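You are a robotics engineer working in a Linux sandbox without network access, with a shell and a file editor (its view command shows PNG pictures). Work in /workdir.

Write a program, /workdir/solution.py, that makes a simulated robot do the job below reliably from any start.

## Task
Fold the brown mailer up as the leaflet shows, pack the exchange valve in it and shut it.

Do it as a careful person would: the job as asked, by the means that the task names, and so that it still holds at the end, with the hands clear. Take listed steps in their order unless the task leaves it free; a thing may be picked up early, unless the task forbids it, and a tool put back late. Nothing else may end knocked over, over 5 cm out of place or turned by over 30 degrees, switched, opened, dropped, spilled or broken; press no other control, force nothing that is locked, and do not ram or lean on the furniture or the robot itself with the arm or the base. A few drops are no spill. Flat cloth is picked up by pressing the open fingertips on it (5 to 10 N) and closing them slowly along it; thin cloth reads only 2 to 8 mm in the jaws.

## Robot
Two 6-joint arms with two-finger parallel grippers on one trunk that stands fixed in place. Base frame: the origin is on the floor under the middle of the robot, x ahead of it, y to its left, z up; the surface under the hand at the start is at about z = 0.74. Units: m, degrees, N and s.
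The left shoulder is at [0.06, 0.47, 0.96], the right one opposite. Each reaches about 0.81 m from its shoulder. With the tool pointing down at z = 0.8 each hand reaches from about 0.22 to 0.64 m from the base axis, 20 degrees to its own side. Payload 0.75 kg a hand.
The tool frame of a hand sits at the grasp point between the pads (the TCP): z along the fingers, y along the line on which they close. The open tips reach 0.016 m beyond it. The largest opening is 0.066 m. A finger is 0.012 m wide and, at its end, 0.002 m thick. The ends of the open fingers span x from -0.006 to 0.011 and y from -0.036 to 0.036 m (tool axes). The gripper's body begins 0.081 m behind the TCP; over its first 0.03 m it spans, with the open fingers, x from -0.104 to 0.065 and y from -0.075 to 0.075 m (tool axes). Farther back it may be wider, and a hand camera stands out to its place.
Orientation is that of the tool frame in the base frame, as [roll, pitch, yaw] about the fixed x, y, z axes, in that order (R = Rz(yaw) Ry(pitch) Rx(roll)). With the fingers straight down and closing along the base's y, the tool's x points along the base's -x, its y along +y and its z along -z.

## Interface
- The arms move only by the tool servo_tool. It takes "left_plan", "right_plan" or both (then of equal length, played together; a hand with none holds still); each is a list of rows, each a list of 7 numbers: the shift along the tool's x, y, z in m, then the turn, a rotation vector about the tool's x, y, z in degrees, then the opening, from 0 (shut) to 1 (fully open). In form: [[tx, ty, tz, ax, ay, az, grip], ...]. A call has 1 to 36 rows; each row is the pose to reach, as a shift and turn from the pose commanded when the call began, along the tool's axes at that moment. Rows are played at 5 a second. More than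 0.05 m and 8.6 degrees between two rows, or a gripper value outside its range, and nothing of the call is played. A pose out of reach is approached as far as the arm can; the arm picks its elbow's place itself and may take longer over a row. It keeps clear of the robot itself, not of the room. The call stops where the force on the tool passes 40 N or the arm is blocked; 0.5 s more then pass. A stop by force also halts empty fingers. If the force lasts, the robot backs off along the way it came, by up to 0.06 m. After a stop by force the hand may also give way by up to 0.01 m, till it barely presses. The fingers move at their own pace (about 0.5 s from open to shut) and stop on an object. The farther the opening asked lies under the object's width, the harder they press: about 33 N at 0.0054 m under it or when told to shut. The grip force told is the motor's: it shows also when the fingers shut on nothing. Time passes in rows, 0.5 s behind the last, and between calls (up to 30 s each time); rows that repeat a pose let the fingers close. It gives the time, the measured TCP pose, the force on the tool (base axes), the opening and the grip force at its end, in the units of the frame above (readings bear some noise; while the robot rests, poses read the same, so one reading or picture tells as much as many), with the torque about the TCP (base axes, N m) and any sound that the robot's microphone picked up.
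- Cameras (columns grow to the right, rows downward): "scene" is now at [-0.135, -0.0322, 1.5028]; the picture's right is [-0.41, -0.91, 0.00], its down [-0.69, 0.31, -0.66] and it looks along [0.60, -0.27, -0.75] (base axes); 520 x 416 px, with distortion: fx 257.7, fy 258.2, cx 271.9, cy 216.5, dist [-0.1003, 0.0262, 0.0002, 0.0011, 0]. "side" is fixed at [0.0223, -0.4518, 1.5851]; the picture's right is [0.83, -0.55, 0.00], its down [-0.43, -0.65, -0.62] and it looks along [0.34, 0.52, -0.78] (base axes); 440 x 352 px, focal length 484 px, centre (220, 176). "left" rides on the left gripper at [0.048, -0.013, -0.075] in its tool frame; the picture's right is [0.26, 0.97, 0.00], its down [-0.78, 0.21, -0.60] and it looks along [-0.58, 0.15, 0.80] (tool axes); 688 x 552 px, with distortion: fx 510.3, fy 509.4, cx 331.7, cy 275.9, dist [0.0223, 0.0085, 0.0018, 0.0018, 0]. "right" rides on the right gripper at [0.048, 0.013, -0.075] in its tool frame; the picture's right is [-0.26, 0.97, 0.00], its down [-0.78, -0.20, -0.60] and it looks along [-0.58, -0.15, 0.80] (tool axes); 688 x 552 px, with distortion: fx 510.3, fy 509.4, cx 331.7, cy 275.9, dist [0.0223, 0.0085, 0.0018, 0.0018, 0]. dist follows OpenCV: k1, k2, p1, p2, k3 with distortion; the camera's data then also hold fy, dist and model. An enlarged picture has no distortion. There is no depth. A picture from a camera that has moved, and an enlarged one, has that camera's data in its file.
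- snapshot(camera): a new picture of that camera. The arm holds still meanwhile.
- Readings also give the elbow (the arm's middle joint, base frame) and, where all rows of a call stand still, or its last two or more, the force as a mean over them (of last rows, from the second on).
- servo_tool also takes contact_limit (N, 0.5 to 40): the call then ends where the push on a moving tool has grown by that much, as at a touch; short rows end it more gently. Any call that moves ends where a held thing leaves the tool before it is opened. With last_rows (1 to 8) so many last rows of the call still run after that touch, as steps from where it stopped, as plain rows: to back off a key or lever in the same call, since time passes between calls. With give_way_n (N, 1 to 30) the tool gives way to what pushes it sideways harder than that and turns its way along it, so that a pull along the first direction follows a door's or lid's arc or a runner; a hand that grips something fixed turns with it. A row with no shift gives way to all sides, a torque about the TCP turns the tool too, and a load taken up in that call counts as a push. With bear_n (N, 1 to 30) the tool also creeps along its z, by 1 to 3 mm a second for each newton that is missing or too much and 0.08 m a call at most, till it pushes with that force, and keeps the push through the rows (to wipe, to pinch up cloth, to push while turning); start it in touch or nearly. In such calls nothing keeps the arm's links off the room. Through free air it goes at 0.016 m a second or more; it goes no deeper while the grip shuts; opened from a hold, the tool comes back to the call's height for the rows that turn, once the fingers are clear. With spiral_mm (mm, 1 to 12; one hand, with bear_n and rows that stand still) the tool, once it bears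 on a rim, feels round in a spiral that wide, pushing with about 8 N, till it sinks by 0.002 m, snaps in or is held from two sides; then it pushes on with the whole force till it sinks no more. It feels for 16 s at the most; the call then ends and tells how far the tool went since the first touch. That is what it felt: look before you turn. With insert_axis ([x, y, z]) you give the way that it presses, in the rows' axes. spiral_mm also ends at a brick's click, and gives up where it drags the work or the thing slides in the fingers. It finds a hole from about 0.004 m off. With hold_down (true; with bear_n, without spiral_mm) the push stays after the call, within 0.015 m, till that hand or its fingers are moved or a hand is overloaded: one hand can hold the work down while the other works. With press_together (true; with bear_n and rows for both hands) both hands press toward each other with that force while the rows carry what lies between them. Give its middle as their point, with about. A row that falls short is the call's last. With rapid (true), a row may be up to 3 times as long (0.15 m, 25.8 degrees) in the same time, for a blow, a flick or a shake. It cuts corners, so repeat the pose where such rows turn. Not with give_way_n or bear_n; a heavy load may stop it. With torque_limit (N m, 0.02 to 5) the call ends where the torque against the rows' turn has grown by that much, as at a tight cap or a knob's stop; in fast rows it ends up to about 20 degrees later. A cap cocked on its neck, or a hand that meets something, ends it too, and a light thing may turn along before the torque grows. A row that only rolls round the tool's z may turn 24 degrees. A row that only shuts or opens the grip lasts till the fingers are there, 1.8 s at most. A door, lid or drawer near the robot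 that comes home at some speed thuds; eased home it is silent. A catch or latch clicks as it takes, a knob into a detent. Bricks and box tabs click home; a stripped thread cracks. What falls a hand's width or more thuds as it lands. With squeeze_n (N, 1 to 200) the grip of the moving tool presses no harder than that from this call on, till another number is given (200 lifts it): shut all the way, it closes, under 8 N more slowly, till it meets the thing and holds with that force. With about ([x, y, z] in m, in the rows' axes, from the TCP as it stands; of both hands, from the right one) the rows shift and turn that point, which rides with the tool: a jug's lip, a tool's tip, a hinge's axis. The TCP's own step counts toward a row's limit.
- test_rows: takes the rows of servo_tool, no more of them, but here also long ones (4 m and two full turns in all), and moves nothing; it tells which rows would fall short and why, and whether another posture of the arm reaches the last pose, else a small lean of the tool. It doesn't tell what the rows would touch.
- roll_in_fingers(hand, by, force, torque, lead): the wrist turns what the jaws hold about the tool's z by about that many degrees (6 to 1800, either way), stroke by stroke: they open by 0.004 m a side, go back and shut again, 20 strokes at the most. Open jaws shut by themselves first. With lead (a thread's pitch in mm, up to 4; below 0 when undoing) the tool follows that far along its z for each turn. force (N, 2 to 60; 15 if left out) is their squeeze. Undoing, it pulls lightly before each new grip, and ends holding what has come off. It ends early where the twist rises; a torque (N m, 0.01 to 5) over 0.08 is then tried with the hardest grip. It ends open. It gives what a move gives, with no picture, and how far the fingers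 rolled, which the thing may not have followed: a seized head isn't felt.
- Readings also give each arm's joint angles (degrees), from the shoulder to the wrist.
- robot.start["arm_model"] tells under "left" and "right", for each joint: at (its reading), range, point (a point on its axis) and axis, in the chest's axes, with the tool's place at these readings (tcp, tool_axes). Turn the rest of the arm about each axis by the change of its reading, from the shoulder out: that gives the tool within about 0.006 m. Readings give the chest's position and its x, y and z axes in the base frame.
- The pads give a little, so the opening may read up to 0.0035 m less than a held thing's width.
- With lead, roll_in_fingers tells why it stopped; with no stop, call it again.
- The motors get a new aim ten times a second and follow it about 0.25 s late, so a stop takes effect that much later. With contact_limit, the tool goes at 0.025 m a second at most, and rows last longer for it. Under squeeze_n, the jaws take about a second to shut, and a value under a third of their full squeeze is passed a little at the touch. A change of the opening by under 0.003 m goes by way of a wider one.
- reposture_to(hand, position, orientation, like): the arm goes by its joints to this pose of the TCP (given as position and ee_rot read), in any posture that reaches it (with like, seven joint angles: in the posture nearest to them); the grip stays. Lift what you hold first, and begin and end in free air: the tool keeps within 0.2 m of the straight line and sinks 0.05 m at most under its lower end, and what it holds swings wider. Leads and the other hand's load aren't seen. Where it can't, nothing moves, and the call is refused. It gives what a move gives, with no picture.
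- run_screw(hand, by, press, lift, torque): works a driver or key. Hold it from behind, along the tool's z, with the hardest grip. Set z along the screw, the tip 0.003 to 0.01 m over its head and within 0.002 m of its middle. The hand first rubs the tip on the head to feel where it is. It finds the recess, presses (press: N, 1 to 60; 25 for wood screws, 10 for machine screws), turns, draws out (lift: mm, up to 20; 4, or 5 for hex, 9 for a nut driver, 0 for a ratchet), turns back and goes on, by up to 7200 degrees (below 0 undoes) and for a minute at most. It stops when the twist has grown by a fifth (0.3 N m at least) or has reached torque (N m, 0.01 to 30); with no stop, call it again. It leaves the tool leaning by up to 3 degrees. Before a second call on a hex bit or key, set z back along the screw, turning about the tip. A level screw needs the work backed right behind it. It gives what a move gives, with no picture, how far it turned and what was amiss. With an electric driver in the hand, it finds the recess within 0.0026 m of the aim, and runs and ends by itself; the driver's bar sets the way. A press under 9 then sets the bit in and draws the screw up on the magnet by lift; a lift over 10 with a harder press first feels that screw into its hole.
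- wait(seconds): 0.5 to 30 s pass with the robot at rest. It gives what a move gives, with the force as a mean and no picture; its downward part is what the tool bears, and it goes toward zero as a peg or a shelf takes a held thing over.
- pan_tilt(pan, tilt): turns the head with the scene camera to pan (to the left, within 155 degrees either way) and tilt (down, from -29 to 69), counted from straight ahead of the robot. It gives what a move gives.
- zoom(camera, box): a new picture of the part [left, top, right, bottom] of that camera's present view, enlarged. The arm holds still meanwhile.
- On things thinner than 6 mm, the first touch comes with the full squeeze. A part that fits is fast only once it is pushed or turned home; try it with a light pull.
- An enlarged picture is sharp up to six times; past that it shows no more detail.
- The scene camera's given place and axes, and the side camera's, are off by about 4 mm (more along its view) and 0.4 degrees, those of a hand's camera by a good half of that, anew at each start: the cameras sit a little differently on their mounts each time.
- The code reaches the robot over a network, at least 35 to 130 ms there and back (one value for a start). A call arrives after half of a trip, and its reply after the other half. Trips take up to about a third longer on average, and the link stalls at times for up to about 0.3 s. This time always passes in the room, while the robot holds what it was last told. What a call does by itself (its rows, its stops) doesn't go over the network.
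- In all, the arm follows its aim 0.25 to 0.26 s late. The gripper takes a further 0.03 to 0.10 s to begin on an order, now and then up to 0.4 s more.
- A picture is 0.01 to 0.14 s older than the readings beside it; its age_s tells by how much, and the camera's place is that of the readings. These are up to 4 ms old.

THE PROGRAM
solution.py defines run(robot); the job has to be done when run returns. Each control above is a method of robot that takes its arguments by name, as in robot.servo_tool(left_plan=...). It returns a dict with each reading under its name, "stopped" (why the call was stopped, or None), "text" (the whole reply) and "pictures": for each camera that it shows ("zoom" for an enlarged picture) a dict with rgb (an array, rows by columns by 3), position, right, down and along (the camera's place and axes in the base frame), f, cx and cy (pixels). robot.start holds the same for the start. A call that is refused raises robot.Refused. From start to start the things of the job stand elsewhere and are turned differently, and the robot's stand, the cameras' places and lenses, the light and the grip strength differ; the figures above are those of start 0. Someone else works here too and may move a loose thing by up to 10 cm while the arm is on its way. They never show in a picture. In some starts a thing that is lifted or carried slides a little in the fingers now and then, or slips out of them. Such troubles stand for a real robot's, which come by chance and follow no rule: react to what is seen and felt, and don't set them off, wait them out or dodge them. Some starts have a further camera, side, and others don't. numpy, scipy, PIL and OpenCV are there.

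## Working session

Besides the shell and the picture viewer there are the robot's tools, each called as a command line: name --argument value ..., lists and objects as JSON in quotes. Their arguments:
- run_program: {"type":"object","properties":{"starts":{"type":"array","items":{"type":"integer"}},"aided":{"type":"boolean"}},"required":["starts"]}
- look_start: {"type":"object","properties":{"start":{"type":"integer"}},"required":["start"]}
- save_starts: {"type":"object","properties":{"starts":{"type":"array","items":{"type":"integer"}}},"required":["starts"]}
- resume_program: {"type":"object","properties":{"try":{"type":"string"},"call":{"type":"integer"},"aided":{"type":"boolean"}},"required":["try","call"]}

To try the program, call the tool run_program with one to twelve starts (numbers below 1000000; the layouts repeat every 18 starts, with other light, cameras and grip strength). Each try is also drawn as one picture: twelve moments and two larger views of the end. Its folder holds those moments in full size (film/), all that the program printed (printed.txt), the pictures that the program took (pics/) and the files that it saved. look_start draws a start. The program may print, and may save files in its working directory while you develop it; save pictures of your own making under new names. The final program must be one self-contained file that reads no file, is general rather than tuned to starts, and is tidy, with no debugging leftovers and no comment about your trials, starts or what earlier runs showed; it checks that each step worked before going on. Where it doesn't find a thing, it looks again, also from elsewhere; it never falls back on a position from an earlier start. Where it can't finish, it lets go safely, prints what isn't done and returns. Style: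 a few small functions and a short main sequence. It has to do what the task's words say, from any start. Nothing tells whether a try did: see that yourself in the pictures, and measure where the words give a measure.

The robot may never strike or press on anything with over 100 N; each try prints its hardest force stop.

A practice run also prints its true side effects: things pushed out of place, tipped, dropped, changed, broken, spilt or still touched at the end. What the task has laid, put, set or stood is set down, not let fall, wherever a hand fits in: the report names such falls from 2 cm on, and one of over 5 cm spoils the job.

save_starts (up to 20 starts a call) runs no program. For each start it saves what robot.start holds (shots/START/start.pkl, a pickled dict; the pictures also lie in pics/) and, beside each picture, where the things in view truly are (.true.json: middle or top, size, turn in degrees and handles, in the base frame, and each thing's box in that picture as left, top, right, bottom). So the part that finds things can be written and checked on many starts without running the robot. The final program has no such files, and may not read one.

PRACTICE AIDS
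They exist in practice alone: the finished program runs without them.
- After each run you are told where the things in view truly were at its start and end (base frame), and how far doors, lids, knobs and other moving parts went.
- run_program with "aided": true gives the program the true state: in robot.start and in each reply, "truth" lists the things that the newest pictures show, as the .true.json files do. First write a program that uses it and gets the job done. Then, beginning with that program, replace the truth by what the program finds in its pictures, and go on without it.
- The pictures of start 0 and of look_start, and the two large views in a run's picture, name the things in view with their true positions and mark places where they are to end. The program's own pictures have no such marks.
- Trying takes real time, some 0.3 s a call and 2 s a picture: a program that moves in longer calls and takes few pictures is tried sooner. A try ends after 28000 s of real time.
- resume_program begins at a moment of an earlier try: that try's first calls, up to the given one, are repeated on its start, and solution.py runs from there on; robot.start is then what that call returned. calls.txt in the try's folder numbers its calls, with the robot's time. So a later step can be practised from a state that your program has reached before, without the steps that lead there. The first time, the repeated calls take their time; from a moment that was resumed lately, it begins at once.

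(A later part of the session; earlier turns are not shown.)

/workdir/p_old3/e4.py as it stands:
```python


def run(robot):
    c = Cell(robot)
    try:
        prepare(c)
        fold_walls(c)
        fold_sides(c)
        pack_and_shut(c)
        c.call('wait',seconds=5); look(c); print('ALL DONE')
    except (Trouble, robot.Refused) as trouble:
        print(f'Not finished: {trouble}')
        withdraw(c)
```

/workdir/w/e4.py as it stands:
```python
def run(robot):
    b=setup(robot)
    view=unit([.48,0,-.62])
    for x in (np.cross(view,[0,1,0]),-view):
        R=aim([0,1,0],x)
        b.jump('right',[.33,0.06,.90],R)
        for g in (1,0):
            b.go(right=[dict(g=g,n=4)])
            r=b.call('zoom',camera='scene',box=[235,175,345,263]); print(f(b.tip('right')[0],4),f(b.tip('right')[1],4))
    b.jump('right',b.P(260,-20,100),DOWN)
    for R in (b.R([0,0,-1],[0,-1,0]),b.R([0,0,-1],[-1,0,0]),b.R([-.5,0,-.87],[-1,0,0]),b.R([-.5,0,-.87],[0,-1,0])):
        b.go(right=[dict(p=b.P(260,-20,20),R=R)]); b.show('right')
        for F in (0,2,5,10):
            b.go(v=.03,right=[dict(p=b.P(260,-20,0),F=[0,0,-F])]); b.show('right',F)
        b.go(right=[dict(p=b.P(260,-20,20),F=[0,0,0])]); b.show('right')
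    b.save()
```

```bash
cd /workdir; cat p/d_main.py; cat p/dev.py; cat p/e4.py; cat mk
```

```text
# ---------------------------------------------------------------- the job

# Where the mailer stands for each part of the work, and how far from there it may be.
FLAT_STAGE, WALL_STAGE, LID_STAGE = (place(306, 0, -90), 12), (WALL_PLACE, 40), (place(400, 0, -90), 16)
# A side's three creases when it is flat, lifted, creased, half rolled and latched.
SIDE_STATES = ((3, 3, 3), (35, 5, 5), (50, 52, 15), (50, 40, 65), (90, 90, 90))


def centre(c, where, slack):
    """Slides the mailer to a place unless it is near there, or a half-folded side leaves nowhere to press."""
    for _ in range(3):
        if apart(c.box, where) > slack and not any(10 < c.angles['outer', s] < 80 for s in SIDES):
            drag(c, where)
            look(c)


def ensure(c, job, stage, step, done, tries=4):
    """Does a step, again if need be, until done() finds that it has worked."""
    for _ in range(tries):
        try:
            if stage:
                centre(c, *stage)
            step()
        except (Trouble, c.robot.Refused) as trouble:
            print(f'{job}: {trouble}')
            withdraw(c)
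        if done():
            return note('done: '+job)
    raise Trouble(f'could not {job}')


def fold(c, job, stage, step, goals):
    """Makes sure of a fold; goals gives, for each crease, the least angle that will do and the usual one."""
    def done():
        look(c, {name: c.angles[name] for name in goals}, {name: usual for name, (_, usual) in goals.items()})
        return all(c.angles[name] >= least for name, (least, _) in goals.items())

    ensure(c, job, stage, step, done)


def prepare(c):
    def valve_aside():
        look(c)
        find_valve(c)
        return np.linalg.norm((c.valve - VALVE_ASIDE)[:3, 3]) < 30

    survey(c); started(c)
    for s in SIDES:
        if not any(calibrate(c, s) for _ in range(3)):
            raise Trouble(f'could not calibrate the {NAME[s]} arm')
    ensure(c, 'set the valve aside', None, lambda: set_valve_aside(c), valve_aside, tries=6)


def fold_walls(c):
    def back():
        if c.angles['wing', LEFT] < 7:
            fold(c, 'lift a wing', FLAT_STAGE, lambda: raise_wing(c), {('wing', LEFT): (7, 12)})
        fold_back(c)

    fold(c, 'fold the back wall up', FLAT_STAGE, back, {'back': (72, 90), ('wing', LEFT): (-20, 2)})
    fold(c, 'lift the front wall', WALL_STAGE, lambda: raise_front(c), {'front': (35, 55), 'back': (60, 86)})
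    fold(c, 'fold the front wall up', WALL_STAGE, lambda: fold_front(c), {'front': (74, 88)})
    for s in SIDES:
        fold(c, f'fold the {NAME[s]} ears in', WALL_STAGE, lambda: fold_ears(c, s),
             {('back ear', s): (65, 82), ('front ear', s): (65, 88), 'back': (60, 82), 'front': (55, 79)})


def fold_side(c, s):
    def step():
        outer, top, inner = (c.angles[name] for name in side_creases(s))
        (lift_side if outer < 15 else crease_side if outer + top + inner < 85 else roll_side)(c, s)

    def latched():
        around = {name: c.angles[name] for name in ('front', 'back', ('front ear', s), ('back ear', s))}
        look(c, *({**around, **dict(zip(side_creases(s), state))} for state in SIDE_STATES))
        return c.angles['outer', s] > 82 and c.angles['top', s] + c.angles['inner', s] > 160

    ensure(c, f'roll the {NAME[s]} side into its slots', WALL_STAGE, step, latched, tries=8)


def pack_and_shut(c):
    def packed():
        look(c)
        valve = find_valve(c); note('valve in box',f(xyyaw(valve)))
        return np.all(abs(carry(valve, block((-66, 66), (-25, 25), (0,)))) < (94, 60, 1))

    ensure(c, 'pack the valve', LID_STAGE, lambda: pack(c), packed, tries=6)
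    for s in SIDES:
        fold(c, f'fold the tuck flap and the {NAME[s]} wing', LID_STAGE, lambda: fold_lid_side(c, s),
             {'flap': (40, 54), ('wing', s): (80, 92)})
    fold(c, 'shut the lid', LID_STAGE, lambda: shut(c), {'lid': (84, 92), 'flap': (0, 88), 'back': (0, 90)})


def run(robot):
    c = Cell(robot)
    try:
        prepare(c)
        fold_walls(c)
        for s in SIDES:
            fold_side(c, s)
        pack_and_shut(c)
        c.call('wait',seconds=5); look(c); print('ALL DONE')
    except (Trouble, robot.Refused) as trouble:
        print(f'Not finished: {trouble}')
        withdraw(c)


# ---- dev only
import pickle,base64,os,time
def f(v,n=0):
    v=np.round(np.array(v,float),n); return (v.astype(int) if n==0 else v).tolist()
TN={'front':'front wall','back':'back wall','lid':'lid','flap':'tuck flap'}
for s_ in SIDES:
    for k_,n_ in (('front ear','front ear'),('back ear','back ear'),('outer','outer wall'),('top','wall top'),('inner','inner wall'),('wing','lid wing')): TN[k_,s_]=NAME[s_]+' '+n_
SHORT={k:(k if isinstance(k,str) else NAME[k[1]][0].upper()+''.join(w[0] for w in k[0].split())) for k in TN}
_print=print; LOUD=False; HELP=True
def note(*a):
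    with open('log.txt','a') as o: _print(*a,file=o)
    if LOUD: _print(*a)
def print(*a):
    note('!!',*a)
    if not LOUD: _print(*a)
_call=Cell.call
def keep(c,r=None):
    with open('states.pkl','ab') as o: pickle.dump((c.n,pickle.dumps(({s:vars(a) for s,a in c.arms.items()},{k:v for k,v in vars(c).items() if k not in('robot','reading','arms','overview')})),r),o)
def call_(self,control,**a):
    r=_call(self,control,**a); self.n=getattr(self,'n',0)+1
    if 'truth' in r:
        old=getattr(self,'truth',{}); self.truth={**old,**{t['name'].replace('brown mailer ',''):t for t in r['truth']}}; self.seen={t['name'].replace('brown mailer ','') for t in r['truth']}
        for k in('brown mailer','exchange valve'):
            if k in old and np.linalg.norm(np.subtract(old[k]['centre'],self.truth[k]['centre']))>.015: note('   [%d %s %s moved %s>%s yaw %s tilt %s]'%(self.n,control,k,old[k]['centre'],self.truth[k]['centre'],self.truth[k]['yaw'],self.truth[k]['tilt']))
    for l in r.get('text','').split('\n'):
        if l.startswith('heard') or 'short' in l: note('   [%d %s]'%(self.n,l[:150]))
    if r.get('stopped'): note('   [%d stop: %s]'%(self.n,r['stopped'][:110]))
    keep(self,{k:v for k,v in r.items() if k not in('pictures','truth','text')})
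    return r
Cell.call=call_
LAST={}
def restore(robot):
    r=robot.start; key=vec(*r['left_position'],*r['right_position'],r['time_s']/1000)
    name,_,blob=min(RESUME,key=lambda e:np.abs(key-e[1]).sum()); note('resume',name)
    c=Cell(robot); arms,rest=pickle.loads(base64.b64decode(blob)); rest['name']=name
    for s in SIDES: vars(c.arms[s]).update(arms[s])
    vars(c).update(rest); c.overview=zoom(c,OVERVIEW); tell(c,'resumed'); return c
def true_state(c):
    t=c.truth; m=t['brown mailer']; yaw=m['yaw']
    if 'left outer wall' in c.seen and 'right outer wall' in c.seen:
        d=np.subtract(t['right outer wall']['centre'],t['left outer wall']['centre']); y=np.degrees(np.arctan2(d[1],d[0]))
        if abs(y-yaw)<1.5: yaw=y
    return (1000*m['centre'][0],1000*m['centre'][1],yaw),{k:t[n]['now'] for k,n in TN.items() if n in t}
def xyyaw(T): return vec(T[0,3],T[1,3],heading(T))
def started(c):
    if hasattr(c,'truth'): c.W=c.box@np.linalg.inv(place(*true_state(c)[0])); note('start',f(xyyaw(c.box),1),'true',f(true_state(c)[0],1))
def off(c): return f(xyyaw(np.linalg.inv(c.box)@c.W@place(*true_state(c)[0])),1)
def tell(c,tag='',hands=()):
    if not hasattr(c,'W'): return note(c.n,tag,*['|%s err%s w%.1f'%(NAME[h][0],f(c.tips(h)[:3,3]-c.aim(h)[:3,3]),c.width(h)) for h in hands])
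    p,a=true_state(c); m=c.truth['brown mailer']
    s='%d %s off%s%s %s'%(c.n,tag,off(c),' tilt%s'%m['tilt'] if m['tilt'] else '',' '.join('%s%s%d'%(SHORT[k],'=' if TN[k] in c.seen else '~',round(v)) for k,v in a.items() if abs(v-LAST.get(k,0))>1.4))
    LAST.update({k:v for k,v in a.items() if abs(v-LAST.get(k,0))>1.4})
    for h in hands: s+=' |%s err%s F%s w%.1f'%(NAME[h][0],f(c.tips(h)[:3,3]-c.aim(h)[:3,3]),f(c.box[:3,:3].T@c.reading[NAME[h]+'_force']),c.width(h))
    note(s.replace(', ',','))
_look=look
def look(c,*guesses):
    before=c.box,dict(c.angles)
    try: _look(c,*guesses); bad=False
    except Trouble as e:
        if not(HELP and hasattr(c,'W')): raise
        bad=True; note('VISION LOST',e)
    with open('looks.pkl','ab') as o: pickle.dump(dict(n=c.n,before=before,guesses=guesses,after=(c.box,c.angles),head=c.head,W=getattr(c,'W',None),true=true_state(c) if hasattr(c,'W') else None,seen=getattr(c,'seen',None)),o)
    if not hasattr(c,'W'): return note(c.n,'look',f(xyyaw(c.box),1),' '.join('%s=%d'%(SHORT[k],v) for k,v in c.angles.items() if abs(v)>3))
    p,a=true_state(c); err={k:c.angles[k]-a[k] for k in a}
    tell(c,'LOOK %s q%.2f {%s}'%(f(p),c.quality,' '.join('%s%s%+d'%(SHORT[k],'' if TN[k] in c.seen else '~',round(v)) for k,v in err.items() if abs(v)>3.5)))
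    if HELP and(bad or np.abs(off(c)).max()>4 or any(abs(v)>15 and TN[k] in c.seen and k[0] not in('top','inner') for k,v in err.items())):
        note('VISION FAIL, truth used'); c.box=c.W@place(*p); c.angles={**c.angles,**{k:v for k,v in a.items() if TN[k] in c.seen or bad}}
    keep(c)
_agreement=agreement
def agreement(*a):
    Cell.quality=_agreement(*a); return Cell.quality
def trace(c,ways,every=2,speed=150,hands=None,side=None):
    rows={s:c.steps(s,w,speed) for s,w in ways.items()}; n=max(map(len,rows.values()))
    for i in range(0,n,every):
        c.move({s:[dict(T=T,grip=g,force=F,speed=1e4) for T,g,F in (r+r[-1:]*n)[i:min(n,i+every)]] for s,r in rows.items()})
        fine(c,-side,'r%d'%(i+every),side) if side else tell(c,'r%d'%(i+every),hands or list(ways))
def fine(c,h,tag='',s=None):
    s=s or h
    if not hasattr(c,'W'): return tell(c,tag,[h])
    a=true_state(c)[1]; T=folded(('inner',s),a); p=carry(T,(s*222.3,0,1.5))
    note(('%d %s o%.0f t%.0f i%.0f tab x%.1f z%.1f f%.0f b%.0f ears %.0f %.0f w%.1f tips%s F%s off%s %s'%(c.n,tag,a['outer',s],a['top',s],a['inner',s],s*p[0],p[2],a['front'],a['back'],a['front ear',s],a['back ear',s],c.width(h),f(c.tips(h)[:3,3]),f(c.box[:3,:3].T@c.reading[NAME[h]+'_force']),off(c),'' if TN['inner',s] in c.seen else 'UNSEEN')).replace(', ',','))


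_run=run
def run(robot):
    import traceback
    try: _run(robot)
    except Exception: note(traceback.format_exc()); _print('crash, see log')
#!/bin/bash
# mk file.py [rundir call]...
cd /workdir; cat p/a_base.py p/b_*.py p/dev.py p/c_steps.py p/d_main.py "$1" > solution.py; shift
if [ -n "$1" ]; then python - "$@" >> solution.py <<'P'
import pickle,base64,glob,sys
out=[]
for d,n in zip(sys.argv[1::2],sys.argv[2::2]):
    o=open(glob.glob('runs/'+d)[0]+'/states.pkl','rb'); S={}; R={}
    try:
        while 1:
            k,s,r=pickle.load(o); S[k]=s
            if r and 'left_position' in r: R[k]=r
    except EOFError: pass
    n=int(n); r=R[max(k for k in R if k<=n)]
    out.append((d+':'+str(n),list(r['left_position'])+list(r['right_position'])+[r['time_s']/1000],base64.b64encode(S[n])))
print('RESUME=',out)
P
fi
python -m py_compile solution.py
```

```bash
cd /workdir; cat p/b_sight.py p/b_survey.py
```

```text
# ---------------------------------------------------------------- sight

SLAB_EDGE, SLAB_TOP = 180, 835      # the robot's own slab, which hides the near edge of the table
SLOTS = [np.array([(89.6, 19), (94, 19), (94, 43.6), (89.6, 43.6)]) * (x, y) for x in SIDES for y in SIDES]
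MAP_SIZE = 320


def panel_map():
    """The flat blank at two pixels to the mm: the number of the panel there, or -1."""
    numbers = np.full((4 * MAP_SIZE, 4 * MAP_SIZE), -1, np.int16)
    for number, outline in [(k, p[3]) for k, p in enumerate(PANELS.values())] + [(-1, slot) for slot in SLOTS]:
        cv2.fillPoly(numbers, [np.round(2 * (outline + MAP_SIZE)).astype(np.int32)], number)
    return numbers


PANEL_MAP = panel_map()


def panel_at(points):
    cell = np.clip(np.round(2 * (points[..., :2] + MAP_SIZE)), 0, 4 * MAP_SIZE - 1).astype(int)
    return PANEL_MAP[cell[..., 1], cell[..., 0]]


def rim():
    """Points along all edges: their panel, place, direction, outward direction and the crease they lie on."""
    names, rows = list(PANELS), []
    for own, loop in [(k, p[3]) for k, p in enumerate(PANELS.values())] + [(0, slot) for slot in SLOTS]:
        for a, b in zip(loop, np.roll(loop, -1, 0)):
            along, count = unit(b - a), round(np.linalg.norm(b - a) / 5)
            for p in a + (b - a) * (np.arange(count)[:, None] + .5) / count:
                out = along[::-1] * (1, -1)
                out *= 1 if panel_at(p - 1.5 * out) == own else -1
                other = panel_at(p + out)
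                joined = other >= 0 and PANELS[names[max(own, other)]][0] == names[min(own, other)]
                rows.append((own, p, along, out, max(own, other) if joined else 0))
    return [np.array(column) for column in zip(*rows)]


RIM_PANEL, RIM, RIM_ALONG, RIM_OUT, RIM_CREASE = rim()


class Picture:
    """A picture without distortion, and the pose of its camera in the base frame."""

    def __init__(self, data, correction=np.eye(4)):
        self.f, self.centre, rgb = data['f'], vec(data['cx'], data['cy']) - .5, np.asarray(data['rgb'])
        if 'dist' in data:
            lens = np.array([(self.f, 0, self.centre[0]), (0, self.f, self.centre[1]), (0, 0, 1)])
            rgb = cv2.undistort(rgb, lens + np.diag([0, data['fy'] - self.f, 0]), vec(*data['dist']), None, lens)
        axes = Rotation.from_matrix(np.column_stack([data['right'], data['down'], data['along']])).as_matrix()
        self.pose = pose(1000 * vec(*data['position']), axes) @ correction
        red, _, blue = cv2.split(cv2.GaussianBlur(rgb.astype(np.float32), (0, 0), .7))
        brown = np.clip(((red - blue) / (red + blue + 20) - .09) / .06, 0, 1)
        card = np.median(red[(brown == 1) & (red > 70)]) if (brown * red).max() > 70 else 160
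        dark = cv2.morphologyEx((red < .27 * card).astype(np.uint8), cv2.MORPH_OPEN, np.ones((7, 7)))
        clear = 1 - cv2.dilate(dark, np.ones((7, 7)))
        self.layers = np.dstack([red / card, blue / card, brown, clear]).astype(np.float32)

    def pixels(self, points, camera):
        local = (points - camera[:3, 3]) @ camera[:3, :3]
        return self.centre + self.f * local[..., :2] / np.maximum(local[..., 2:], 1)

    def from_above(self, image, grid):
        """Samples one of the picture's layers at a grid of points in the base frame."""
        return cv2.remap(image, self.pixels(grid, self.pose).astype(np.float32), None, cv2.INTER_LINEAR)


class Outline:
    """Those of the mailer's edges that a camera would see."""

    def __init__(self, picture, camera, box, angles):
        self.picture, self.chosen = picture, slice(None)
        frames = self.frames(box, angles)
        back = np.linalg.inv(frames)
        eyes = back[:, :3] @ camera[:, 3]
        self.flat = np.c_[RIM, CARD * (eyes[RIM_PANEL, 2] > CARD / 2), np.ones(len(RIM))]
        points = self.points(frames)
        rays = (points @ back[:, :3, :3].transpose(0, 2, 1)) + back[:, None, :3, 3] - eyes[:, None]
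        part = (CARD / 2 - eyes[:, None, 2]) / (rays[..., 2] + 1e-9)
        number = np.arange(len(PANELS))[:, None]
        hidden = (panel_at(eyes[:, None] + part[..., None] * rays) == number) & (part > 0) & (part < .997)
        eye = camera[:3, 3]
        behind_slab = (eye + (points - eye) * ((SLAB_TOP - eye[2]) / (points[:, 2:] - eye[2])))[:, 0] < SLAB_EDGE + 8
        bent = np.array([abs(angles.get(name, 0)) > 35 or name == 'bottom' for name in PANELS])
        self.at = picture.pixels(points, camera)
        along, out = (picture.pixels(points + (frames[RIM_PANEL, :3, :2] @ way[..., None])[..., 0], camera) - self.at
                      for way in (RIM_ALONG, RIM_OUT))
        normal = along[:, ::-1] * (1, -1) / (np.linalg.norm(along, axis=1, keepdims=True) + 1e-9)
        normal *= np.sign((normal * out).sum(1, keepdims=True))
        self.chosen = (~(hidden & (number != RIM_PANEL)).any(0) & bent[RIM_CREASE]
                       & ~(behind_slab & (points[:, 2] < SLAB_TOP))
                       & (self.at > 3).all(1) & (self.at < vec(*picture.layers.shape[1::-1]) - 4).all(1))
        self.at, self.normal = self.at[self.chosen], normal[self.chosen]

    @staticmethod
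    def frames(box, angles):
        return box @ np.array([folded(name, angles) for name in PANELS])

    def points(self, frames):
        return (frames[RIM_PANEL[self.chosen], :3] @ self.flat[self.chosen, :, None])[..., 0]

    def moved(self, camera, box, angles):
        """How many pixels each point moves outward when the model changes to this."""
        return ((self.picture.pixels(self.points(self.frames(box, angles)), camera) - self.at) * self.normal).sum(1)

    def search(self, reach):
        """Looks across each edge for the rim of brown card: how far out it is, how plain, and if the view is clear."""
        if not len(self.at):
            return np.zeros((3, 0))
        step = max(.5, reach / 16)
        offsets = np.arange(-round(reach / step) - 3, round(reach / step) + 4) * step
        line = cv2.remap(self.picture.layers, (self.at[:, None] + self.normal[:, None] * offsets[:, None])
                         .astype(np.float32), None, cv2.INTER_LINEAR)
        inside, outside = (line[:, 1:-5] + line[:, :-6]) / 2, (line[:, 5:-1] + line[:, 6:]) / 2
        clear = inside[..., 3] * outside[..., 3]
        strength = np.linalg.norm((inside - outside)[..., :2], axis=2) * inside[..., 2] * clear
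        if reach > 10:
            strength = (inside[..., 2] - outside[..., 2]).clip(0) * clear
        offsets = offsets[3:-3]
        best = (strength * np.exp(-(offsets / reach) ** 2)).argmax(1)[:, None]
        peak = np.take_along_axis(strength, best, 1)
        near = (strength - .6 * peak).clip(0) * (np.abs(offsets - offsets[best]) <= 3 * step) + 1e-12
        return near @ offsets / near.sum(1), peak[:, 0], clear[:, len(offsets) // 2]

    def support(self, reach=2):
        """For each point, from -1 (no edge is there) to 1 (one is); 0 where the robot is in the way."""
        _, strength, clear = self.search(reach)
        return np.clip(np.log((strength + .01) / .11), -1, 1) * clear


def fit(pictures, model, spread, reaches, x=None):
    """Changes the numbers x until the model's edges lie on those in the pictures.

    model(x) gives (camera, box, angles) for each picture; spread tells how far each number may be from zero.
    """
    x = np.zeros(len(spread)) if x is None else x
    for reach in reaches:
        outlines = [Outline(picture, *view) for picture, view in zip(pictures, model(x))]
        gap, strength, _ = np.hstack([outline.search(reach) for outline in outlines])
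        slopes = np.column_stack([np.hstack([outline.moved(*view) for outline, view in zip(outlines, model(x + d))])
                                  for d in .1 * np.eye(len(x))]) / .1
        noise, change = max(.6, reach / 5), np.zeros(len(x))
        for _ in range(4):
            weight = np.clip(strength / .25, 0, 1) ** 2 / (noise ** 2 + (gap - slopes @ change) ** 2) / 4
            change = np.linalg.solve(slopes.T * weight @ slopes + np.diag(spread ** -2),
                                     slopes.T * weight @ gap - x / spread ** 2)
        x = x + change
    return x


def agreement(pictures, views):
    """The share of the model's edges in clear view that the pictures show."""
    support = np.hstack([Outline(picture, *view).support() for picture, view in zip(pictures, views)])
    return (support > 0).sum() / max(100, (support != 0).sum())


def grid(frame, size, step, height):
    """Rows of points on a level square round a frame's origin."""
    x, y = np.meshgrid(*[np.arange(-round(size / step), round(size / step) + 1) * step] * 2)
    return carry(frame, np.dstack([x, y, np.full(x.shape, height)]))


def silhouette(picture, frame, solids, size, step, height):
    """What some solids, given by their corners in a frame, hide of the grid there."""
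    eye, half = carry(np.linalg.inv(frame), picture.pose[:3, 3]), round(size / step)
    shape = np.zeros((2 * half + 1, 2 * half + 1), np.uint8)
    for corners in solids:
        p = eye + (corners - eye) * (height - eye[2]) / (corners[:, 2:] - eye[2])
        cv2.fillConvexPoly(shape, cv2.convexHull(np.round(8 * (p[:, :2] / step + half)).astype(np.int32)), 1, shift=3)
    return shape


def match(picture, image, pattern, near, reach, step, height, yaws):
    """Where a pattern, seen from above, fits a layer of the picture best; and how well, up to 1."""
    best = (-np.inf, None)
    for yaw in yaws:
        frame = place(*near, yaw)
        shape = pattern(frame).astype(np.float32)
        points = grid(frame, reach + step * (len(shape) // 2), step, height)
        scores = cv2.matchTemplate(picture.from_above(image, points), shape, cv2.TM_CCORR) / shape.clip(0).sum()
        _, score, _, at = cv2.minMaxLoc(scores)
        if score > best[0]:
            best = score, frame @ pose((*(vec(*at) - len(scores) // 2) * step, 0))
    return best[::-1]


def solids(angles):
    return [carry(folded(name, angles), [(*p, z) for p in outline for z in (0, CARD)])
            for name, (*_, outline) in PANELS.items()]


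def search_mailer(picture, angles):
    """Finds the mailer by the shape that it hides of the table."""
    def pattern(frame):
        shape = silhouette(picture, frame, parts, 390, 6, CARD)
        return 2.0 * shape - cv2.dilate(shape, np.ones((7, 7)))

    parts = solids(angles)
    return match(picture, picture.layers[..., 2].copy(), pattern, (340, 80), 300, 6, CARD, range(-150, -29, 3))


def block(xs, ys, zs):
    return np.array([(x, y, z) for x in xs for y in ys for z in zs], float)


def search_valve(picture):
    """Finds the valve by its two white end blocks and its blue body."""
    def pattern(frame):
        tops, ends, body = (silhouette(picture, frame, parts, 95, step, 30) for parts in (
            [block((s * 44, s * 66), (-25, 25), (46,)) for s in SIDES],
            [block((s * 44, s * 66), (-25, 25), (0, 46)) for s in SIDES], [block((-42, -20), (-15, 15), (15, 42))]))
        white = (tops + ends * (1 - body)) / 2
        around = cv2.dilate(ends, np.ones((2 * round(5 / step) + 1,) * 2)) - ends
        return np.dstack([white - around * white.sum() / around.sum(), body * (1 - tops)])

    red, blue, *_ = cv2.split(picture.layers)
    image = np.dstack([np.minimum(red, blue), np.clip(((blue - red) / (blue + red + .1) - .2) / .2, 0, 1)])
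    where, yaws = place(420, -100, 0), np.arange(0, 360, 6)
    for reach, step in ((340, 4), (20, 2), (4, 1)):
        where, quality = match(picture, image, pattern, where[:2, 3], reach, step, 30, yaws)
        yaws = heading(where) + np.arange(-6, 7) * step / 2
    return where, quality


def shifted(box, x):
    return box @ pose((x[0], x[1], 0), rz(x[2]))


def score(pictures, box, angles, reach=2):
    return sum(Outline(picture, picture.pose, box, angles).support(reach).sum() for picture in pictures)


def cover(picture, box, angles):
    """How many square cm of brown the model covers in a picture, less those of anything else."""
    image = (2 * picture.layers[..., 2] - 1) * picture.layers[..., 3]
    return .16 * (picture.from_above(image, grid(box, 400, 4, CARD)) * silhouette(picture, box, solids(angles), 400, 4, CARD)).sum()


def scan(pictures, box, angles, name, span):
    """The angle of one crease, within a span round the present one, at which the pictures show most edges."""
    step = 2 if name in ('back', 'lid') else 3
    tried = [a for a in angles[name] + step * np.arange(-(span // step), span // step + 1) if -15 < a < 135]
    return max(tried, key=lambda a: score(pictures, box, {**angles, name: a}, 3) - .08 * abs(a - angles[name]))


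def refine(pictures, box, angles, loose, reaches):
    """Fits the mailer's place and its creases; those named in loose may change more than the others."""
    names = list(PANELS)[1:]

    def state(x):
        return shifted(box, x), {name: angles[name] + change for name, change in zip(names, x[3:])}

    spread = vec(20, 20, 10, *[8 if name in loose else 1.5 for name in names])
    return state(fit(pictures, lambda x: [(p.pose, *state(x)) for p in pictures], spread, reaches))


def track(pictures, box, angles, guesses):
    """Follows the mailer from how it last was; each guess tells how some creases may have changed since."""
    found = []
    for guess in guesses:
        now = {**angles, **guess}
        here = shifted(box, fit(pictures, lambda x: [(p.pose, shifted(box, x), now) for p in pictures],
                                vec(20, 20, 10), (20, 12, 8, 5, 3)))
        for name in [*guess, *guess]:
            now[name] = scan(pictures, here, now, name, 18)
        found.append(refine(pictures, here, now, guess, (8, 6, 4, 3, 2, 2)))
    return max(found, key=lambda state: score(pictures, *state) + cover(pictures[0], *state))


# ---------------------------------------------------------------- looking

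OVERVIEW = (140, 110, 400, 318)
VIEWS = ((35, -5, 125, -20, 25, -90), (35, 15, 120, -85, -15, -55), (80, 15, 115, -80, 40, -140),
         (55, 25, 70, -25, 95, -70), (50, 30, 70, 10, 90, 25), (85, -5, 110, -20, 70, 10), (85, 15, 120, 75, -50, 90))


def zoom(c, box):
    return Picture(c.call('zoom', camera='scene', box=[int(v) for v in box])['pictures']['zoom'], c.head)


def close_up(c):
    """A picture that the mailer nearly fills."""
    extent = np.mgrid[-240:241:480, -130:291:420, 0:1].reshape(3, -1).T
    if c.angles['back'] > 45:
        extent = np.array([(-240, -100, 0), (240, -100, 0), (-150, 100, 240), (150, 100, 240)])
    at = OVERVIEW[:2] + c.overview.pixels(carry(c.box, extent), c.overview.pose) / 2
    middle, half = (at.max(0) + at.min(0)) / 2, max(np.ptp(at, axis=0) / (10, 8)) * vec(5, 4)
    return zoom(c, np.r_[middle - half, middle + half])


def find(c, name, search, least):
    """Searches the table for a thing; failing that, once more with the arms drawn back and in a wider view."""
    c.overview = zoom(c, OVERVIEW)
    where, quality = search(c.overview)
    if quality < least:
        for s in SIDES:
            c.jump(s, place(330, -430 * s, -90) @ pose((0, 0, 260), tool(s)))
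        where, quality = search(zoom(c, (70, 60, 470, 380)))
    if quality < least:
        raise Trouble(f'the {name} is not to be seen')
    return where


def find_mailer(c):
    c.box = find(c, 'mailer', lambda picture: search_mailer(picture, c.angles), .55)


def find_valve(c):
    c.valve = find(c, 'valve', search_valve, .33)
    return np.linalg.inv(c.box) @ c.valve


def look(c, *guesses):
    """Brings the mailer's place and creases up to date; if it is not near where it was, it is searched for."""
    for lost in (False, True):
        if lost:
            find_mailer(c)
        picture = close_up(c)
        box, angles = track([picture], c.box, c.angles, guesses or [{}])
        if agreement([picture], [(picture.pose, box, angles)]) > .65:
            c.box, c.angles = box, angles
            return
    raise Trouble('the mailer does not look as it should')


def survey(c):
    """Finds the blank, and corrects the scene camera's pose by its known shape."""
    for s in SIDES:
        enter(c, s, tool(s, 25))
    c.call('pan_tilt', pan=0, tilt=52)
    find_mailer(c)
    pictures = [c.overview, close_up(c)]

    def model(x):
        return [(p.pose @ pose(x[3:6], turn(x[6:])), shifted(c.box, x), {}) for p in pictures]

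    x = fit(pictures, model, vec(50, 50, 20, 4, 4, 6, .4, .4, .4), (12, 8, 5, 3, 2, 2))
    c.box, c.head = shifted(c.box, x), pose(x[3:6], turn(x[6:]))


def calibrate(c, side):
    """Finds how an arm's readings differ from the truth, from its hand camera's pictures of the flat blank."""
    arm, pictures, postures, blank = c.arms[side], [], [], c.box
    arm.offset, arm.base = np.zeros(6), np.eye(4)
    for q in VIEWS:
        c.jump(side, chain(side, q)[0], q[4] < 0)
        postures.append(arm.read(c.call('wait', seconds=.7)))
        pictures.append(Picture(c.call('snapshot', camera=arm.name)['pictures'][arm.name]))
    mounts = [np.linalg.inv(chain(side, q)[0]) @ p.pose for q, p in zip(postures, pictures)]

    def model(x):
        arm.offset = x[:6]
        arm.base = pose(shoulder(side) + x[6:9], turn((*x[9:11], 0))) @ pose(-shoulder(side))
        return [(arm.true_pose(q) @ mount @ pose(x[11:14], turn(x[14:])), blank, {})
                for q, mount in zip(postures, mounts)]

    spread = vec(3, 1, 1, 4, 4, 4, 10, 10, 4, .4, .4, 2.5, 2.5, 2.5, .25, .25, .25)
    quality = agreement(pictures, model(fit(pictures, model, spread, (90, 70, 50, 35, 24, 16, 10, 6, 4, 3, 2, 2))))
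    c.jump(side, place(345, -290 * side, -90) @ pose((0, 0, 200), tool(side, 25)))
    look(c)
    note('calibrated %d q%.2f off%s shift%s'%(side,quality,f(arm.offset,1),f(arm.true_pose(arm.q)[:3,3]-chain(side,arm.q+arm.offset)[0][:3,3],1)))
    return quality > .7 and apart(blank, c.box) < 3


def apart(a, b):
    """How far two places of the mailer lie apart, at its side walls."""
    return np.linalg.norm(carry(a - b, [(-200, 0, 0), (200, 0, 0)]), axis=1).max()
```

```bash
cd /workdir; cat runs/068_start13/log.txt | tail -75 | cut -c1-200
```

```text
225 up o82 t71 i24 tab x40.8 z65.0 f89 b85 ears 96 88 w48.8 tips[-85,-32,61] F[-3,-4,1] off[-1.1,0.9,-0.1] 
226 pinch o89 t79 i90 tab x80.4 z3.0 f89 b86 ears 90 89 w15.9 tips[-94,-29,23] F[5,3,0] off[-1.1,0.9,0.0] 
227 slid o89 t77 i93 tab x81.5 z3.0 f89 b86 ears 90 89 w16.4 tips[-94,-29,18] F[-2,-2,25] off[-1.1,0.9,0.0] 
   [228 heard: click, click]
228 rocked o90 t83 i97 tab x92.2 z1.1 f89 b86 ears 90 90 w9.2 tips[-98,-28,14] F[-7,-5,15] off[-1.1,0.9,0.0] 
229 open o90 t83 i96 tab x91.0 z1.1 f89 b86 ears 90 90 w20.0 tips[-96,-30,12] F[4,5,-2] off[-1.1,0.9,0.0] 
230 pressed o90 t94 i86 tab x92.0 z-0.2 f89 b86 ears 90 90 w0.1 tips[-87,-24,63] F[0,2,29] off[-1.1,0.9,0.0] 
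233 LOOK [439,12,-95] q0.95 {Lfe+6 Lbe+8} off[-0.2,0.5,0.1] Lfe=90 Lbe=90 Lo=90 Lt=94 Li=85
done: roll the left side into its slots
239 LOOK [432,3,-95] q0.94 {Lfe+6 Lbe+8} off[-0.6,0.6,0.0] 
244 squared off[0.4,0.7,0.0] front=91 back=91 Rw=1 |l err[1,-1,0] F[-6,-5,27] w0.1
247 push off[0.4,0.7,0.0]  |l err[0,-1,0] F[-13,-5,25] w0.1 |r err[0,-2,1] F[16,-7,15] w40.8
248 lifted o0 t-1 i0 tab x222.3 z0.8 f91 b91 ears 90 80 w40.5 tips[111,-8,111] F[1,-2,0] off[-0.7,1.6,0.8] UNSEEN
251 LOOK [435,3,-95] q0.96 {Lfe+5 Lbe+7 Rfe-9 Rt+6 Ri-7} off[-0.1,0.5,0.1] Ri=13
256 squared off[2.5,5.7,-6.5] Lt=91 Li=88 Lw=-3 |l err[-4,9,0] F[-3,1,25] w0.1
259 push off[2.5,5.7,-6.6]  |l err[-4,9,0] F[-7,1,23] w0.1 |r err[-7,-4,1] F[4,-1,4] w39.7
260 lifted o65 t7 i23 tab x119.9 z119.3 f91 b88 ears 89 87 w40.0 tips[113,-5,110] F[3,-2,1] off[3.5,5.8,-6.4] 
263 LOOK [439,-1,-101] q0.94 {Lfe+5 Lbe+8 Lt+6 Li-6 Lw+6 Rbe+11 Rt+11 Ri-13} off[0.0,0.3,0.1] back~88 Ro=30 Rt=2 Ri=15
267 outer up o90 t6 i22 tab x70.3 z118.6 f91 b88 ears 90 90 w0.1 tips[81,-27,102] F[4,-1,1] off[0.0,0.3,-0.1] 
268 arc o90 t93 i17 tab x35.8 z38.2 f91 b88 ears 90 90 w0.1 tips[79,-27,58] F[1,-1,10] off[0.0,0.3,0.2] 
270 bar o90 t99 i16 tab x37.5 z33.4 f91 b88 ears 90 90 w0.1 tips[79,-27,56] F[4,-2,20] off[0.0,0.3,0.2] 
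273 LOOK [440,-2,-101] q0.95 {Lfe+5 Lbe+8 Lt+6 Li-6 Lw+5 Rt-4} off[0.0,1.1,0.3] Rbe=85 Ro=51 Rt=58
277 up o82 t73 i18 tab x42.1 z69.8 f91 b88 ears 90 89 w49.4 tips[84,-32,63] F[3,-3,2] off[0.0,1.1,-0.1] 
278 pinch o89 t78 i91 tab x80.9 z3.0 f91 b88 ears 90 89 w15.3 tips[92,-29,24] F[-6,3,1] off[0.0,1.1,-0.0] 
279 slid o89 t77 i93 tab x81.5 z3.0 f91 b88 ears 90 89 w16.0 tips[92,-29,19] F[0,-2,25] off[0.0,1.1,-0.1] 
   [280 heard: click, click]
280 rocked o90 t81 i99 tab x92.3 z1.3 f91 b87 ears 90 90 w9.0 tips[96,-29,15] F[8,-3,17] off[0.0,1.1,-0.1] 
281 open o90 t82 i98 tab x90.9 z1.3 f91 b87 ears 90 90 w19.9 tips[96,-31,13] F[-4,3,-3] off[0.0,1.1,-0.1] 
282 pressed o90 t89 i91 tab x91.0 z0.5 f91 b87 ears 90 90 w0.2 tips[88,-26,61] F[-2,1,27] off[1.0,1.2,-0.1] 
285 LOOK [441,-3,-101] q0.94 {front~+4 Lfe+5 Lbe+8 Lt+6 Li-6 Lw+4 Rbe+6 Ri+6} off[-0.1,2.0,0.2] Rbe=90 Ro=90 Rt=89 Ri=90
done: roll the right side into its slots
   [289 servo_tool brown mailer moved [0.441, -0.003, 0.741]>[0.417, 0.007, 0.741] yaw -91.0 tilt 0]
291 LOOK [417,7,-91] q0.95 {front~+4 Lfe+5 Lbe+8 Lt+6 Li-6 Lw+4 Rfe-4 Rbe+6 Ri+5} off[0.0,1.7,0.3] 
297 LOOK [408,4,-91] q0.95 {front~+4 Lfe+5 Lbe+7 Lt+6 Li-6 Rfe-4 Rbe+7 Ri+6} off[-0.7,1.2,-0.1] 
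301 grip off[-0.7,1.2,-0.1]  |r err[0,-1,-1] F[1,1,3] w35.1
   [303 servo_tool exchange valve moved [0.565, -0.295, 0.776]>[0.379, -0.276, 0.777] yaw -91.0 tilt 1]
304 LOOK [408,4,-91] q0.96 {front+4 Lfe+5 Lbe+7 Lt+6 Li-6 Rfe-4 Rbe+7 Ri+6} off[-0.6,1.4,-0.1] 
   [305 servo_tool exchange valve moved [0.38, -0.276, 0.777]>[0.413, 0.004, 0.766] yaw -92.0 tilt 1]
305 set off[-0.6,1.4,-0.1]  |r err[1,0,0] F[6,-5,3] w35.1
307 LOOK [408,4,-91] q0.94 {front~+4 Lfe+4 Lbe+7 Lt+6 Li-6 Rbe+6 Ri+6} off[-0.6,0.3,-0.1] 
valve in box [-1, 7, 0]
done: pack the valve
311 flap held off[-0.6,0.3,-0.2] lid=-2 flap=3 |r err[-1,1,-1] F[1,-1,8] w1.7
312 100 off[-0.6,0.3,-0.2] flap=100 |r err[0,1,1] F[3,-2,7] w1.7
!! fold the tuck flap and the left wing: it found no way there; nothing moved
318 LOOK [409,2,-91] q0.94 {front~+4 flap+6 Lfe+4 Lbe+7 Lt+7 Li-6 Lw+4 Rbe+6 Ri+5} off[-0.5,1.1,-0.1] lid~-1 flap=48
321 flap held off[-0.5,1.1,0.3] flap=54 |r err[-1,0,-2] F[3,-3,8] w1.6
323 wing held off[-0.5,2.1,-0.7] Lw=0 |l err[2,0,-1] F[-2,-4,0] w1.9 |r err[-1,2,-3] F[0,0,6] w1.6
324 105 off[-1.5,1.1,0.3] Lw=105 |l err[-2,1,-3] F[-5,-2,1] w1.8 |r err[-1,2,-3] F[-2,2,5] w1.6
327 155 off[-0.5,0.1,0.3] Lw=158 |l err[1,-1,0] F[-4,-5,2] w17.8 |r err[-2,1,-3] F[3,-1,6] w1.6
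328 155 off[-0.5,0.1,0.3]  |l err[2,-1,0] F[-3,-2,2] w17.8 |r err[-2,1,-3] F[3,-1,7] w1.6
331 LOOK [408,2,-91] q0.96 {front~+5 flap-4 Lfe+5 Lbe+7 Lt+6 Li-6 Rfe-4 Rbe+6 Ri+6} off[0.4,1.7,0.1] Lw=94
done: fold the tuck flap and the left wing
334 flap held off[0.4,0.7,-0.4] flap=52 |l err[-1,2,-1] F[-3,-3,8] w2.0
336 wing held off[0.4,0.7,-0.4] Rw=3 |l err[-1,3,-1] F[-2,-2,8] w2.0 |r err[-1,0,1] F[1,-1,1] w1.8
337 105 off[0.4,1.7,-0.4] back=86 Rw=105 |l err[0,3,-1] F[0,0,9] w2.0 |r err[0,0,-1] F[3,-1,0] w1.8
340 155 off[0.4,-0.3,-0.4] Rw=155 |l err[0,3,-1] F[-3,1,6] w2.0 |r err[2,1,-1] F[5,-3,1] w17.9
341 155 off[0.4,-0.3,-0.4]  |l err[0,3,-1] F[-3,0,7] w2.0 |r err[1,1,-1] F[4,-2,1] w17.9
344 LOOK [406,2,-91] q0.96 {front~+4 Lfe+5 Lbe+7 Lt+7 Li-6 Rbe+6 Ri+5} off[-0.3,1.9,0.0] Rw=92
done: fold the tuck flap and the right wing
347 ready off[-0.3,0.9,-0.8]  |l err[0,0,1] F[8,5,0] w0.0 |r err[1,3,0] F[-3,7,-2] w0.3
348 r5 off[-0.3,-0.1,-0.8] back=91 lid=16 flap=87 |l err[0,0,2] F[5,2,5] w0.0 |r err[0,0,0] F[-3,5,-1] w0.3
349 r10 off[-0.3,0.9,-0.8] lid=34 flap=98 |l err[0,-1,2] F[2,-1,6] w0.0 |r err[0,0,0] F[-3,5,-2] w0.3
350 r15 off[0.6,4.9,0.2] lid=56 |l err[2,-5,-3] F[0,-4,6] w0.0 |r err[0,0,0] F[-3,8,-3] w0.3
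351 r20 off[1.6,7.0,-0.8] lid=72 flap=92 |l err[2,-4,-1] F[1,-4,4] w0.0 |r err[1,0,2] F[0,4,-2] w0.3
352 r25 off[1.6,7.0,-0.8] lid=78 flap=85 |l err[2,-4,2] F[0,-5,6] w0.0 |r err[1,1,2] F[0,4,-2] w0.3
353 in off[1.5,8.0,-0.8]  |l err[2,-5,0] F[1,-4,4] w0.0
354 let off[1.5,8.0,-0.8] lid=74 flap=63 |l err[1,-2,-2] F[4,1,0] w0.0
355 pressed off[-4.6,16.8,-7.8] lid=76 flap=88 |l err[4,-9,-4] F[0,-2,2] w0.0
!! shut the lid: row 3 steps farther than a row can; nothing moved
360 LOOK [421,6,-99] q0.80 {lid~+44 flap+55 Lfe+4 Lbe+7 Lt+7 Li-6 Rfe-5 Rbe+5 Ri+6} off[0.8,2.2,-0.1] lid~47 flap=57
VISION FAIL, truth used
done: shut the lid
362 LOOK [421,6,-99] q0.75 {lid~+45} off[1.9,1.4,-0.1] 
!! ALL DONE
```

```bash
cd /workdir; for s in 3 7 8 10 1 13; do echo == $s; grep -nE "push|pried|pinch|Lw|!!" runs/068_start$s/log.txt | head -9 | cut -c1-170; done
```

```text
== 3
14:77 push off[-2.0,0.6,0.1]  |l err[0,1,1] F[-14,-7,8] w41.7 |r err[-1,0,-1] F[11,-4,18] w0.2
15:78 pried off[-2.0,0.6,0.1] Lw=7 |l err[30,-21,0] F[-1,-1,-2] w40.2 |r err[-1,-1,-1] F[8,-1,16] w0.2
17:86 push off[-1.5,0.7,-0.0]  |l err[2,0,0] F[-11,-3,6] w42.1 |r err[-2,0,-1] F[9,-2,17] w0.2
18:87 pried off[-1.5,0.7,-0.2] Lw=66 |l err[21,-13,3] F[-3,-2,-2] w40.7 |r err[-2,1,-1] F[7,-1,17] w0.2
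19:90 LOOK [306,7,-92] q1.00 {} off[-0.3,0.4,-0.0] Lw=34
21:!! fold the back wall up: the left hand has missed its grip
24:!! fold the back wall up: the left hand has missed its grip
27:!! fold the back wall up: the left hand has missed its grip
30:!! fold the back wall up: the left hand has missed its grip
== 7
7:!! set the valve aside: the right hand has missed its grip
18:87 push off[-1.1,-0.1,-0.2]  |l err[-1,0,0] F[-12,-4,6] w41.6 |r err[-1,-1,-1] F[13,-6,21] w0.0
19:88 pried off[-3.1,1.9,-0.4] Lw=5 |l err[29,-20,3] F[-2,-1,-2] w39.8 |r err[-1,1,0] F[10,-2,18] w0.0
21:96 push off[-1.1,0.8,0.0]  |l err[0,0,0] F[-13,-7,6] w40.9 |r err[-1,2,0] F[10,-3,18] w0.0
22:97 pried off[-2.1,1.8,-0.2] Lw=69 |l err[22,-13,2] F[-3,-1,-1] w39.9 |r err[-2,2,0] F[8,-1,16] w0.0
23:100 LOOK [313,5,-92] q1.00 {} off[0.2,0.3,-0.0] Lw=35
25:!! fold the back wall up: the left hand has missed its grip
27:!! fold the back wall up: the left hand has missed its grip
29:!! fold the back wall up: the left hand has missed its grip
== 8
9:!! set the valve aside: a hand has lost its hold
20:88 push off[-1.2,1.4,0.1]  |l err[1,-1,0] F[-12,-3,7] w41.7 |r err[0,1,0] F[9,-2,17] w0.1
21:89 pried off[-2.2,1.4,0.1] Lw=7 |l err[30,-22,1] F[0,-1,-1] w40.4 |r err[0,1,0] F[7,0,16] w0.1
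23:97 push off[-1.3,0.9,0.2]  |l err[2,0,1] F[-10,-1,8] w41.5 |r err[-1,-1,0] F[11,-6,21] w0.1
24:98 pried off[-2.3,0.9,0.4] Lw=64 |l err[20,-14,-1] F[-2,0,-2] w40.7 |r err[-1,0,0] F[9,-3,17] w0.1
25:101 LOOK [315,8,-91] q1.00 {} off[-0.1,-0.0,0.0] Lw=33
27:!! fold the back wall up: the left hand has missed its grip
30:!! fold the back wall up: the left hand has missed its grip
33:!! fold the back wall up: the left hand has missed its grip
== 10
14:77 push off[0.7,0.4,0.2]  |l err[2,-1,0] F[-12,-2,8] w41.7 |r err[-1,0,-1] F[11,-5,19] w0.0
15:78 pried off[-1.3,0.4,-0.5]  |l err[30,-18,5] F[1,1,-1] w40.4 |r err[-2,0,-1] F[7,-1,15] w0.0
17:86 push off[0.3,0.3,-0.1]  |l err[2,-1,0] F[-12,-4,8] w41.6 |r err[-1,1,-1] F[10,-3,19] w0.0
18:87 pried off[-0.7,0.3,-0.1]  |l err[29,-20,3] F[-3,-2,-2] w40.0 |r err[-1,0,-1] F[8,-3,16] w0.0
20:95 push off[0.4,-0.2,-0.2] Lw=2 |l err[2,0,0] F[-11,-3,8] w41.8 |r err[0,0,-1] F[11,-5,18] w0.0
21:96 pried off[-0.6,-0.2,-0.2] Lw=66 |l err[22,-13,3] F[-2,-1,-3] w40.2 |r err[-2,0,-1] F[10,-4,17] w0.0
22:99 LOOK [308,-1,-91] q1.00 {} off[0.2,-0.5,-0.0] Lw=34
24:!! fold the back wall up: the left hand has missed its grip
27:!! fold the back wall up: the left hand has missed its grip
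== 1
14:77 push off[0.9,-0.8,-0.4]  |l err[2,-2,1] F[-12,-4,7] w41.4 |r err[-3,0,0] F[7,-2,18] w0.3
15:78 pried off[-0.1,0.1,-0.9] Lw=7 |l err[29,-20,-1] F[1,1,-2] w40.0 |r err[-3,1,0] F[6,0,15] w0.3
17:86 push off[-0.2,0.5,-0.4]  |l err[1,-1,1] F[-14,-6,9] w41.7 |r err[-2,0,0] F[10,-3,18] w0.3
18:87 pried off[-1.2,0.5,-0.4] Lw=66 |l err[20,-13,0] F[-3,-1,-2] w40.2 |r err[-3,-1,0] F[9,-1,18] w0.3
19:90 LOOK [310,10,-91] q1.00 {} off[0.7,-0.9,-0.5] Lw=33
21:!! fold the back wall up: the left hand has missed its grip
24:!! fold the back wall up: the left hand has missed its grip
25:114 LOOK [306,0,-96] q1.00 {} off[0.5,-0.7,-0.3] Lw=25
27:124 pinch off[0.2,-0.4,-0.4] Lw=36 |l err[2,-2,-2] F[0,-5,1] w1.9 |r err[-2,0,0] F[6,-2,20] w0.3
== 13
14:77 push off[-1.0,0.5,0.1]  |l err[-1,-1,0] F[-14,-7,8] w41.4 |r err[0,0,-1] F[11,-5,20] w0.2
15:78 pried off[-2.0,1.5,-0.2] Lw=47 |l err[4,0,5] F[-9,-2,4] w41.1 |r err[0,1,0] F[12,-4,19] w0.2
16:81 LOOK [306,6,-91] q1.00 {} off[-0.4,0.2,0.0] Lw=21
18:85 pinch off[-1.4,1.2,0.2] Lw=36 |l err[2,-3,-2] F[-1,-5,2] w2.1 |r err[-1,0,0] F[5,-1,18] w0.2
19:86 80 off[-2.4,1.2,1.4] back=79 lid=3 Lw=0 |l err[0,0,-3] F[3,6,-7] w2.2 |r err[-2,0,0] F[2,-1,15] w0.2
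21:87 slid off[-10.0,-16.1,-3.2] back=73 lid=7 Lw=4 |l err[0,-3,-4] F[0,-4,0] w2.1 |r err[-5,-6,0] F[1,-2,6] w0.2
22:90 over off[-2.0,-10.1,-3.0] back=139 lid=15 Lbe=-3 Lw=-14 |l err[0,5,7] F[-2,-2,11] w2.2
25:94 F12 off[-2.0,-10.1,-3.2] back=149 lid=3 Lbe=-30 Lw=-16 Rbe=-30 |l err[1,0,-1] F[0,0,1] w2.2 |r err[-2,5,5] F[-1,2,17] w0.2
27:99 off off[-3.0,-2.1,-1.6] back~85 lid~0 Lbe=-30 Lw=2 Rbe=-30 |l err[0,3,0] F[-1,2,-2] w39.6
```

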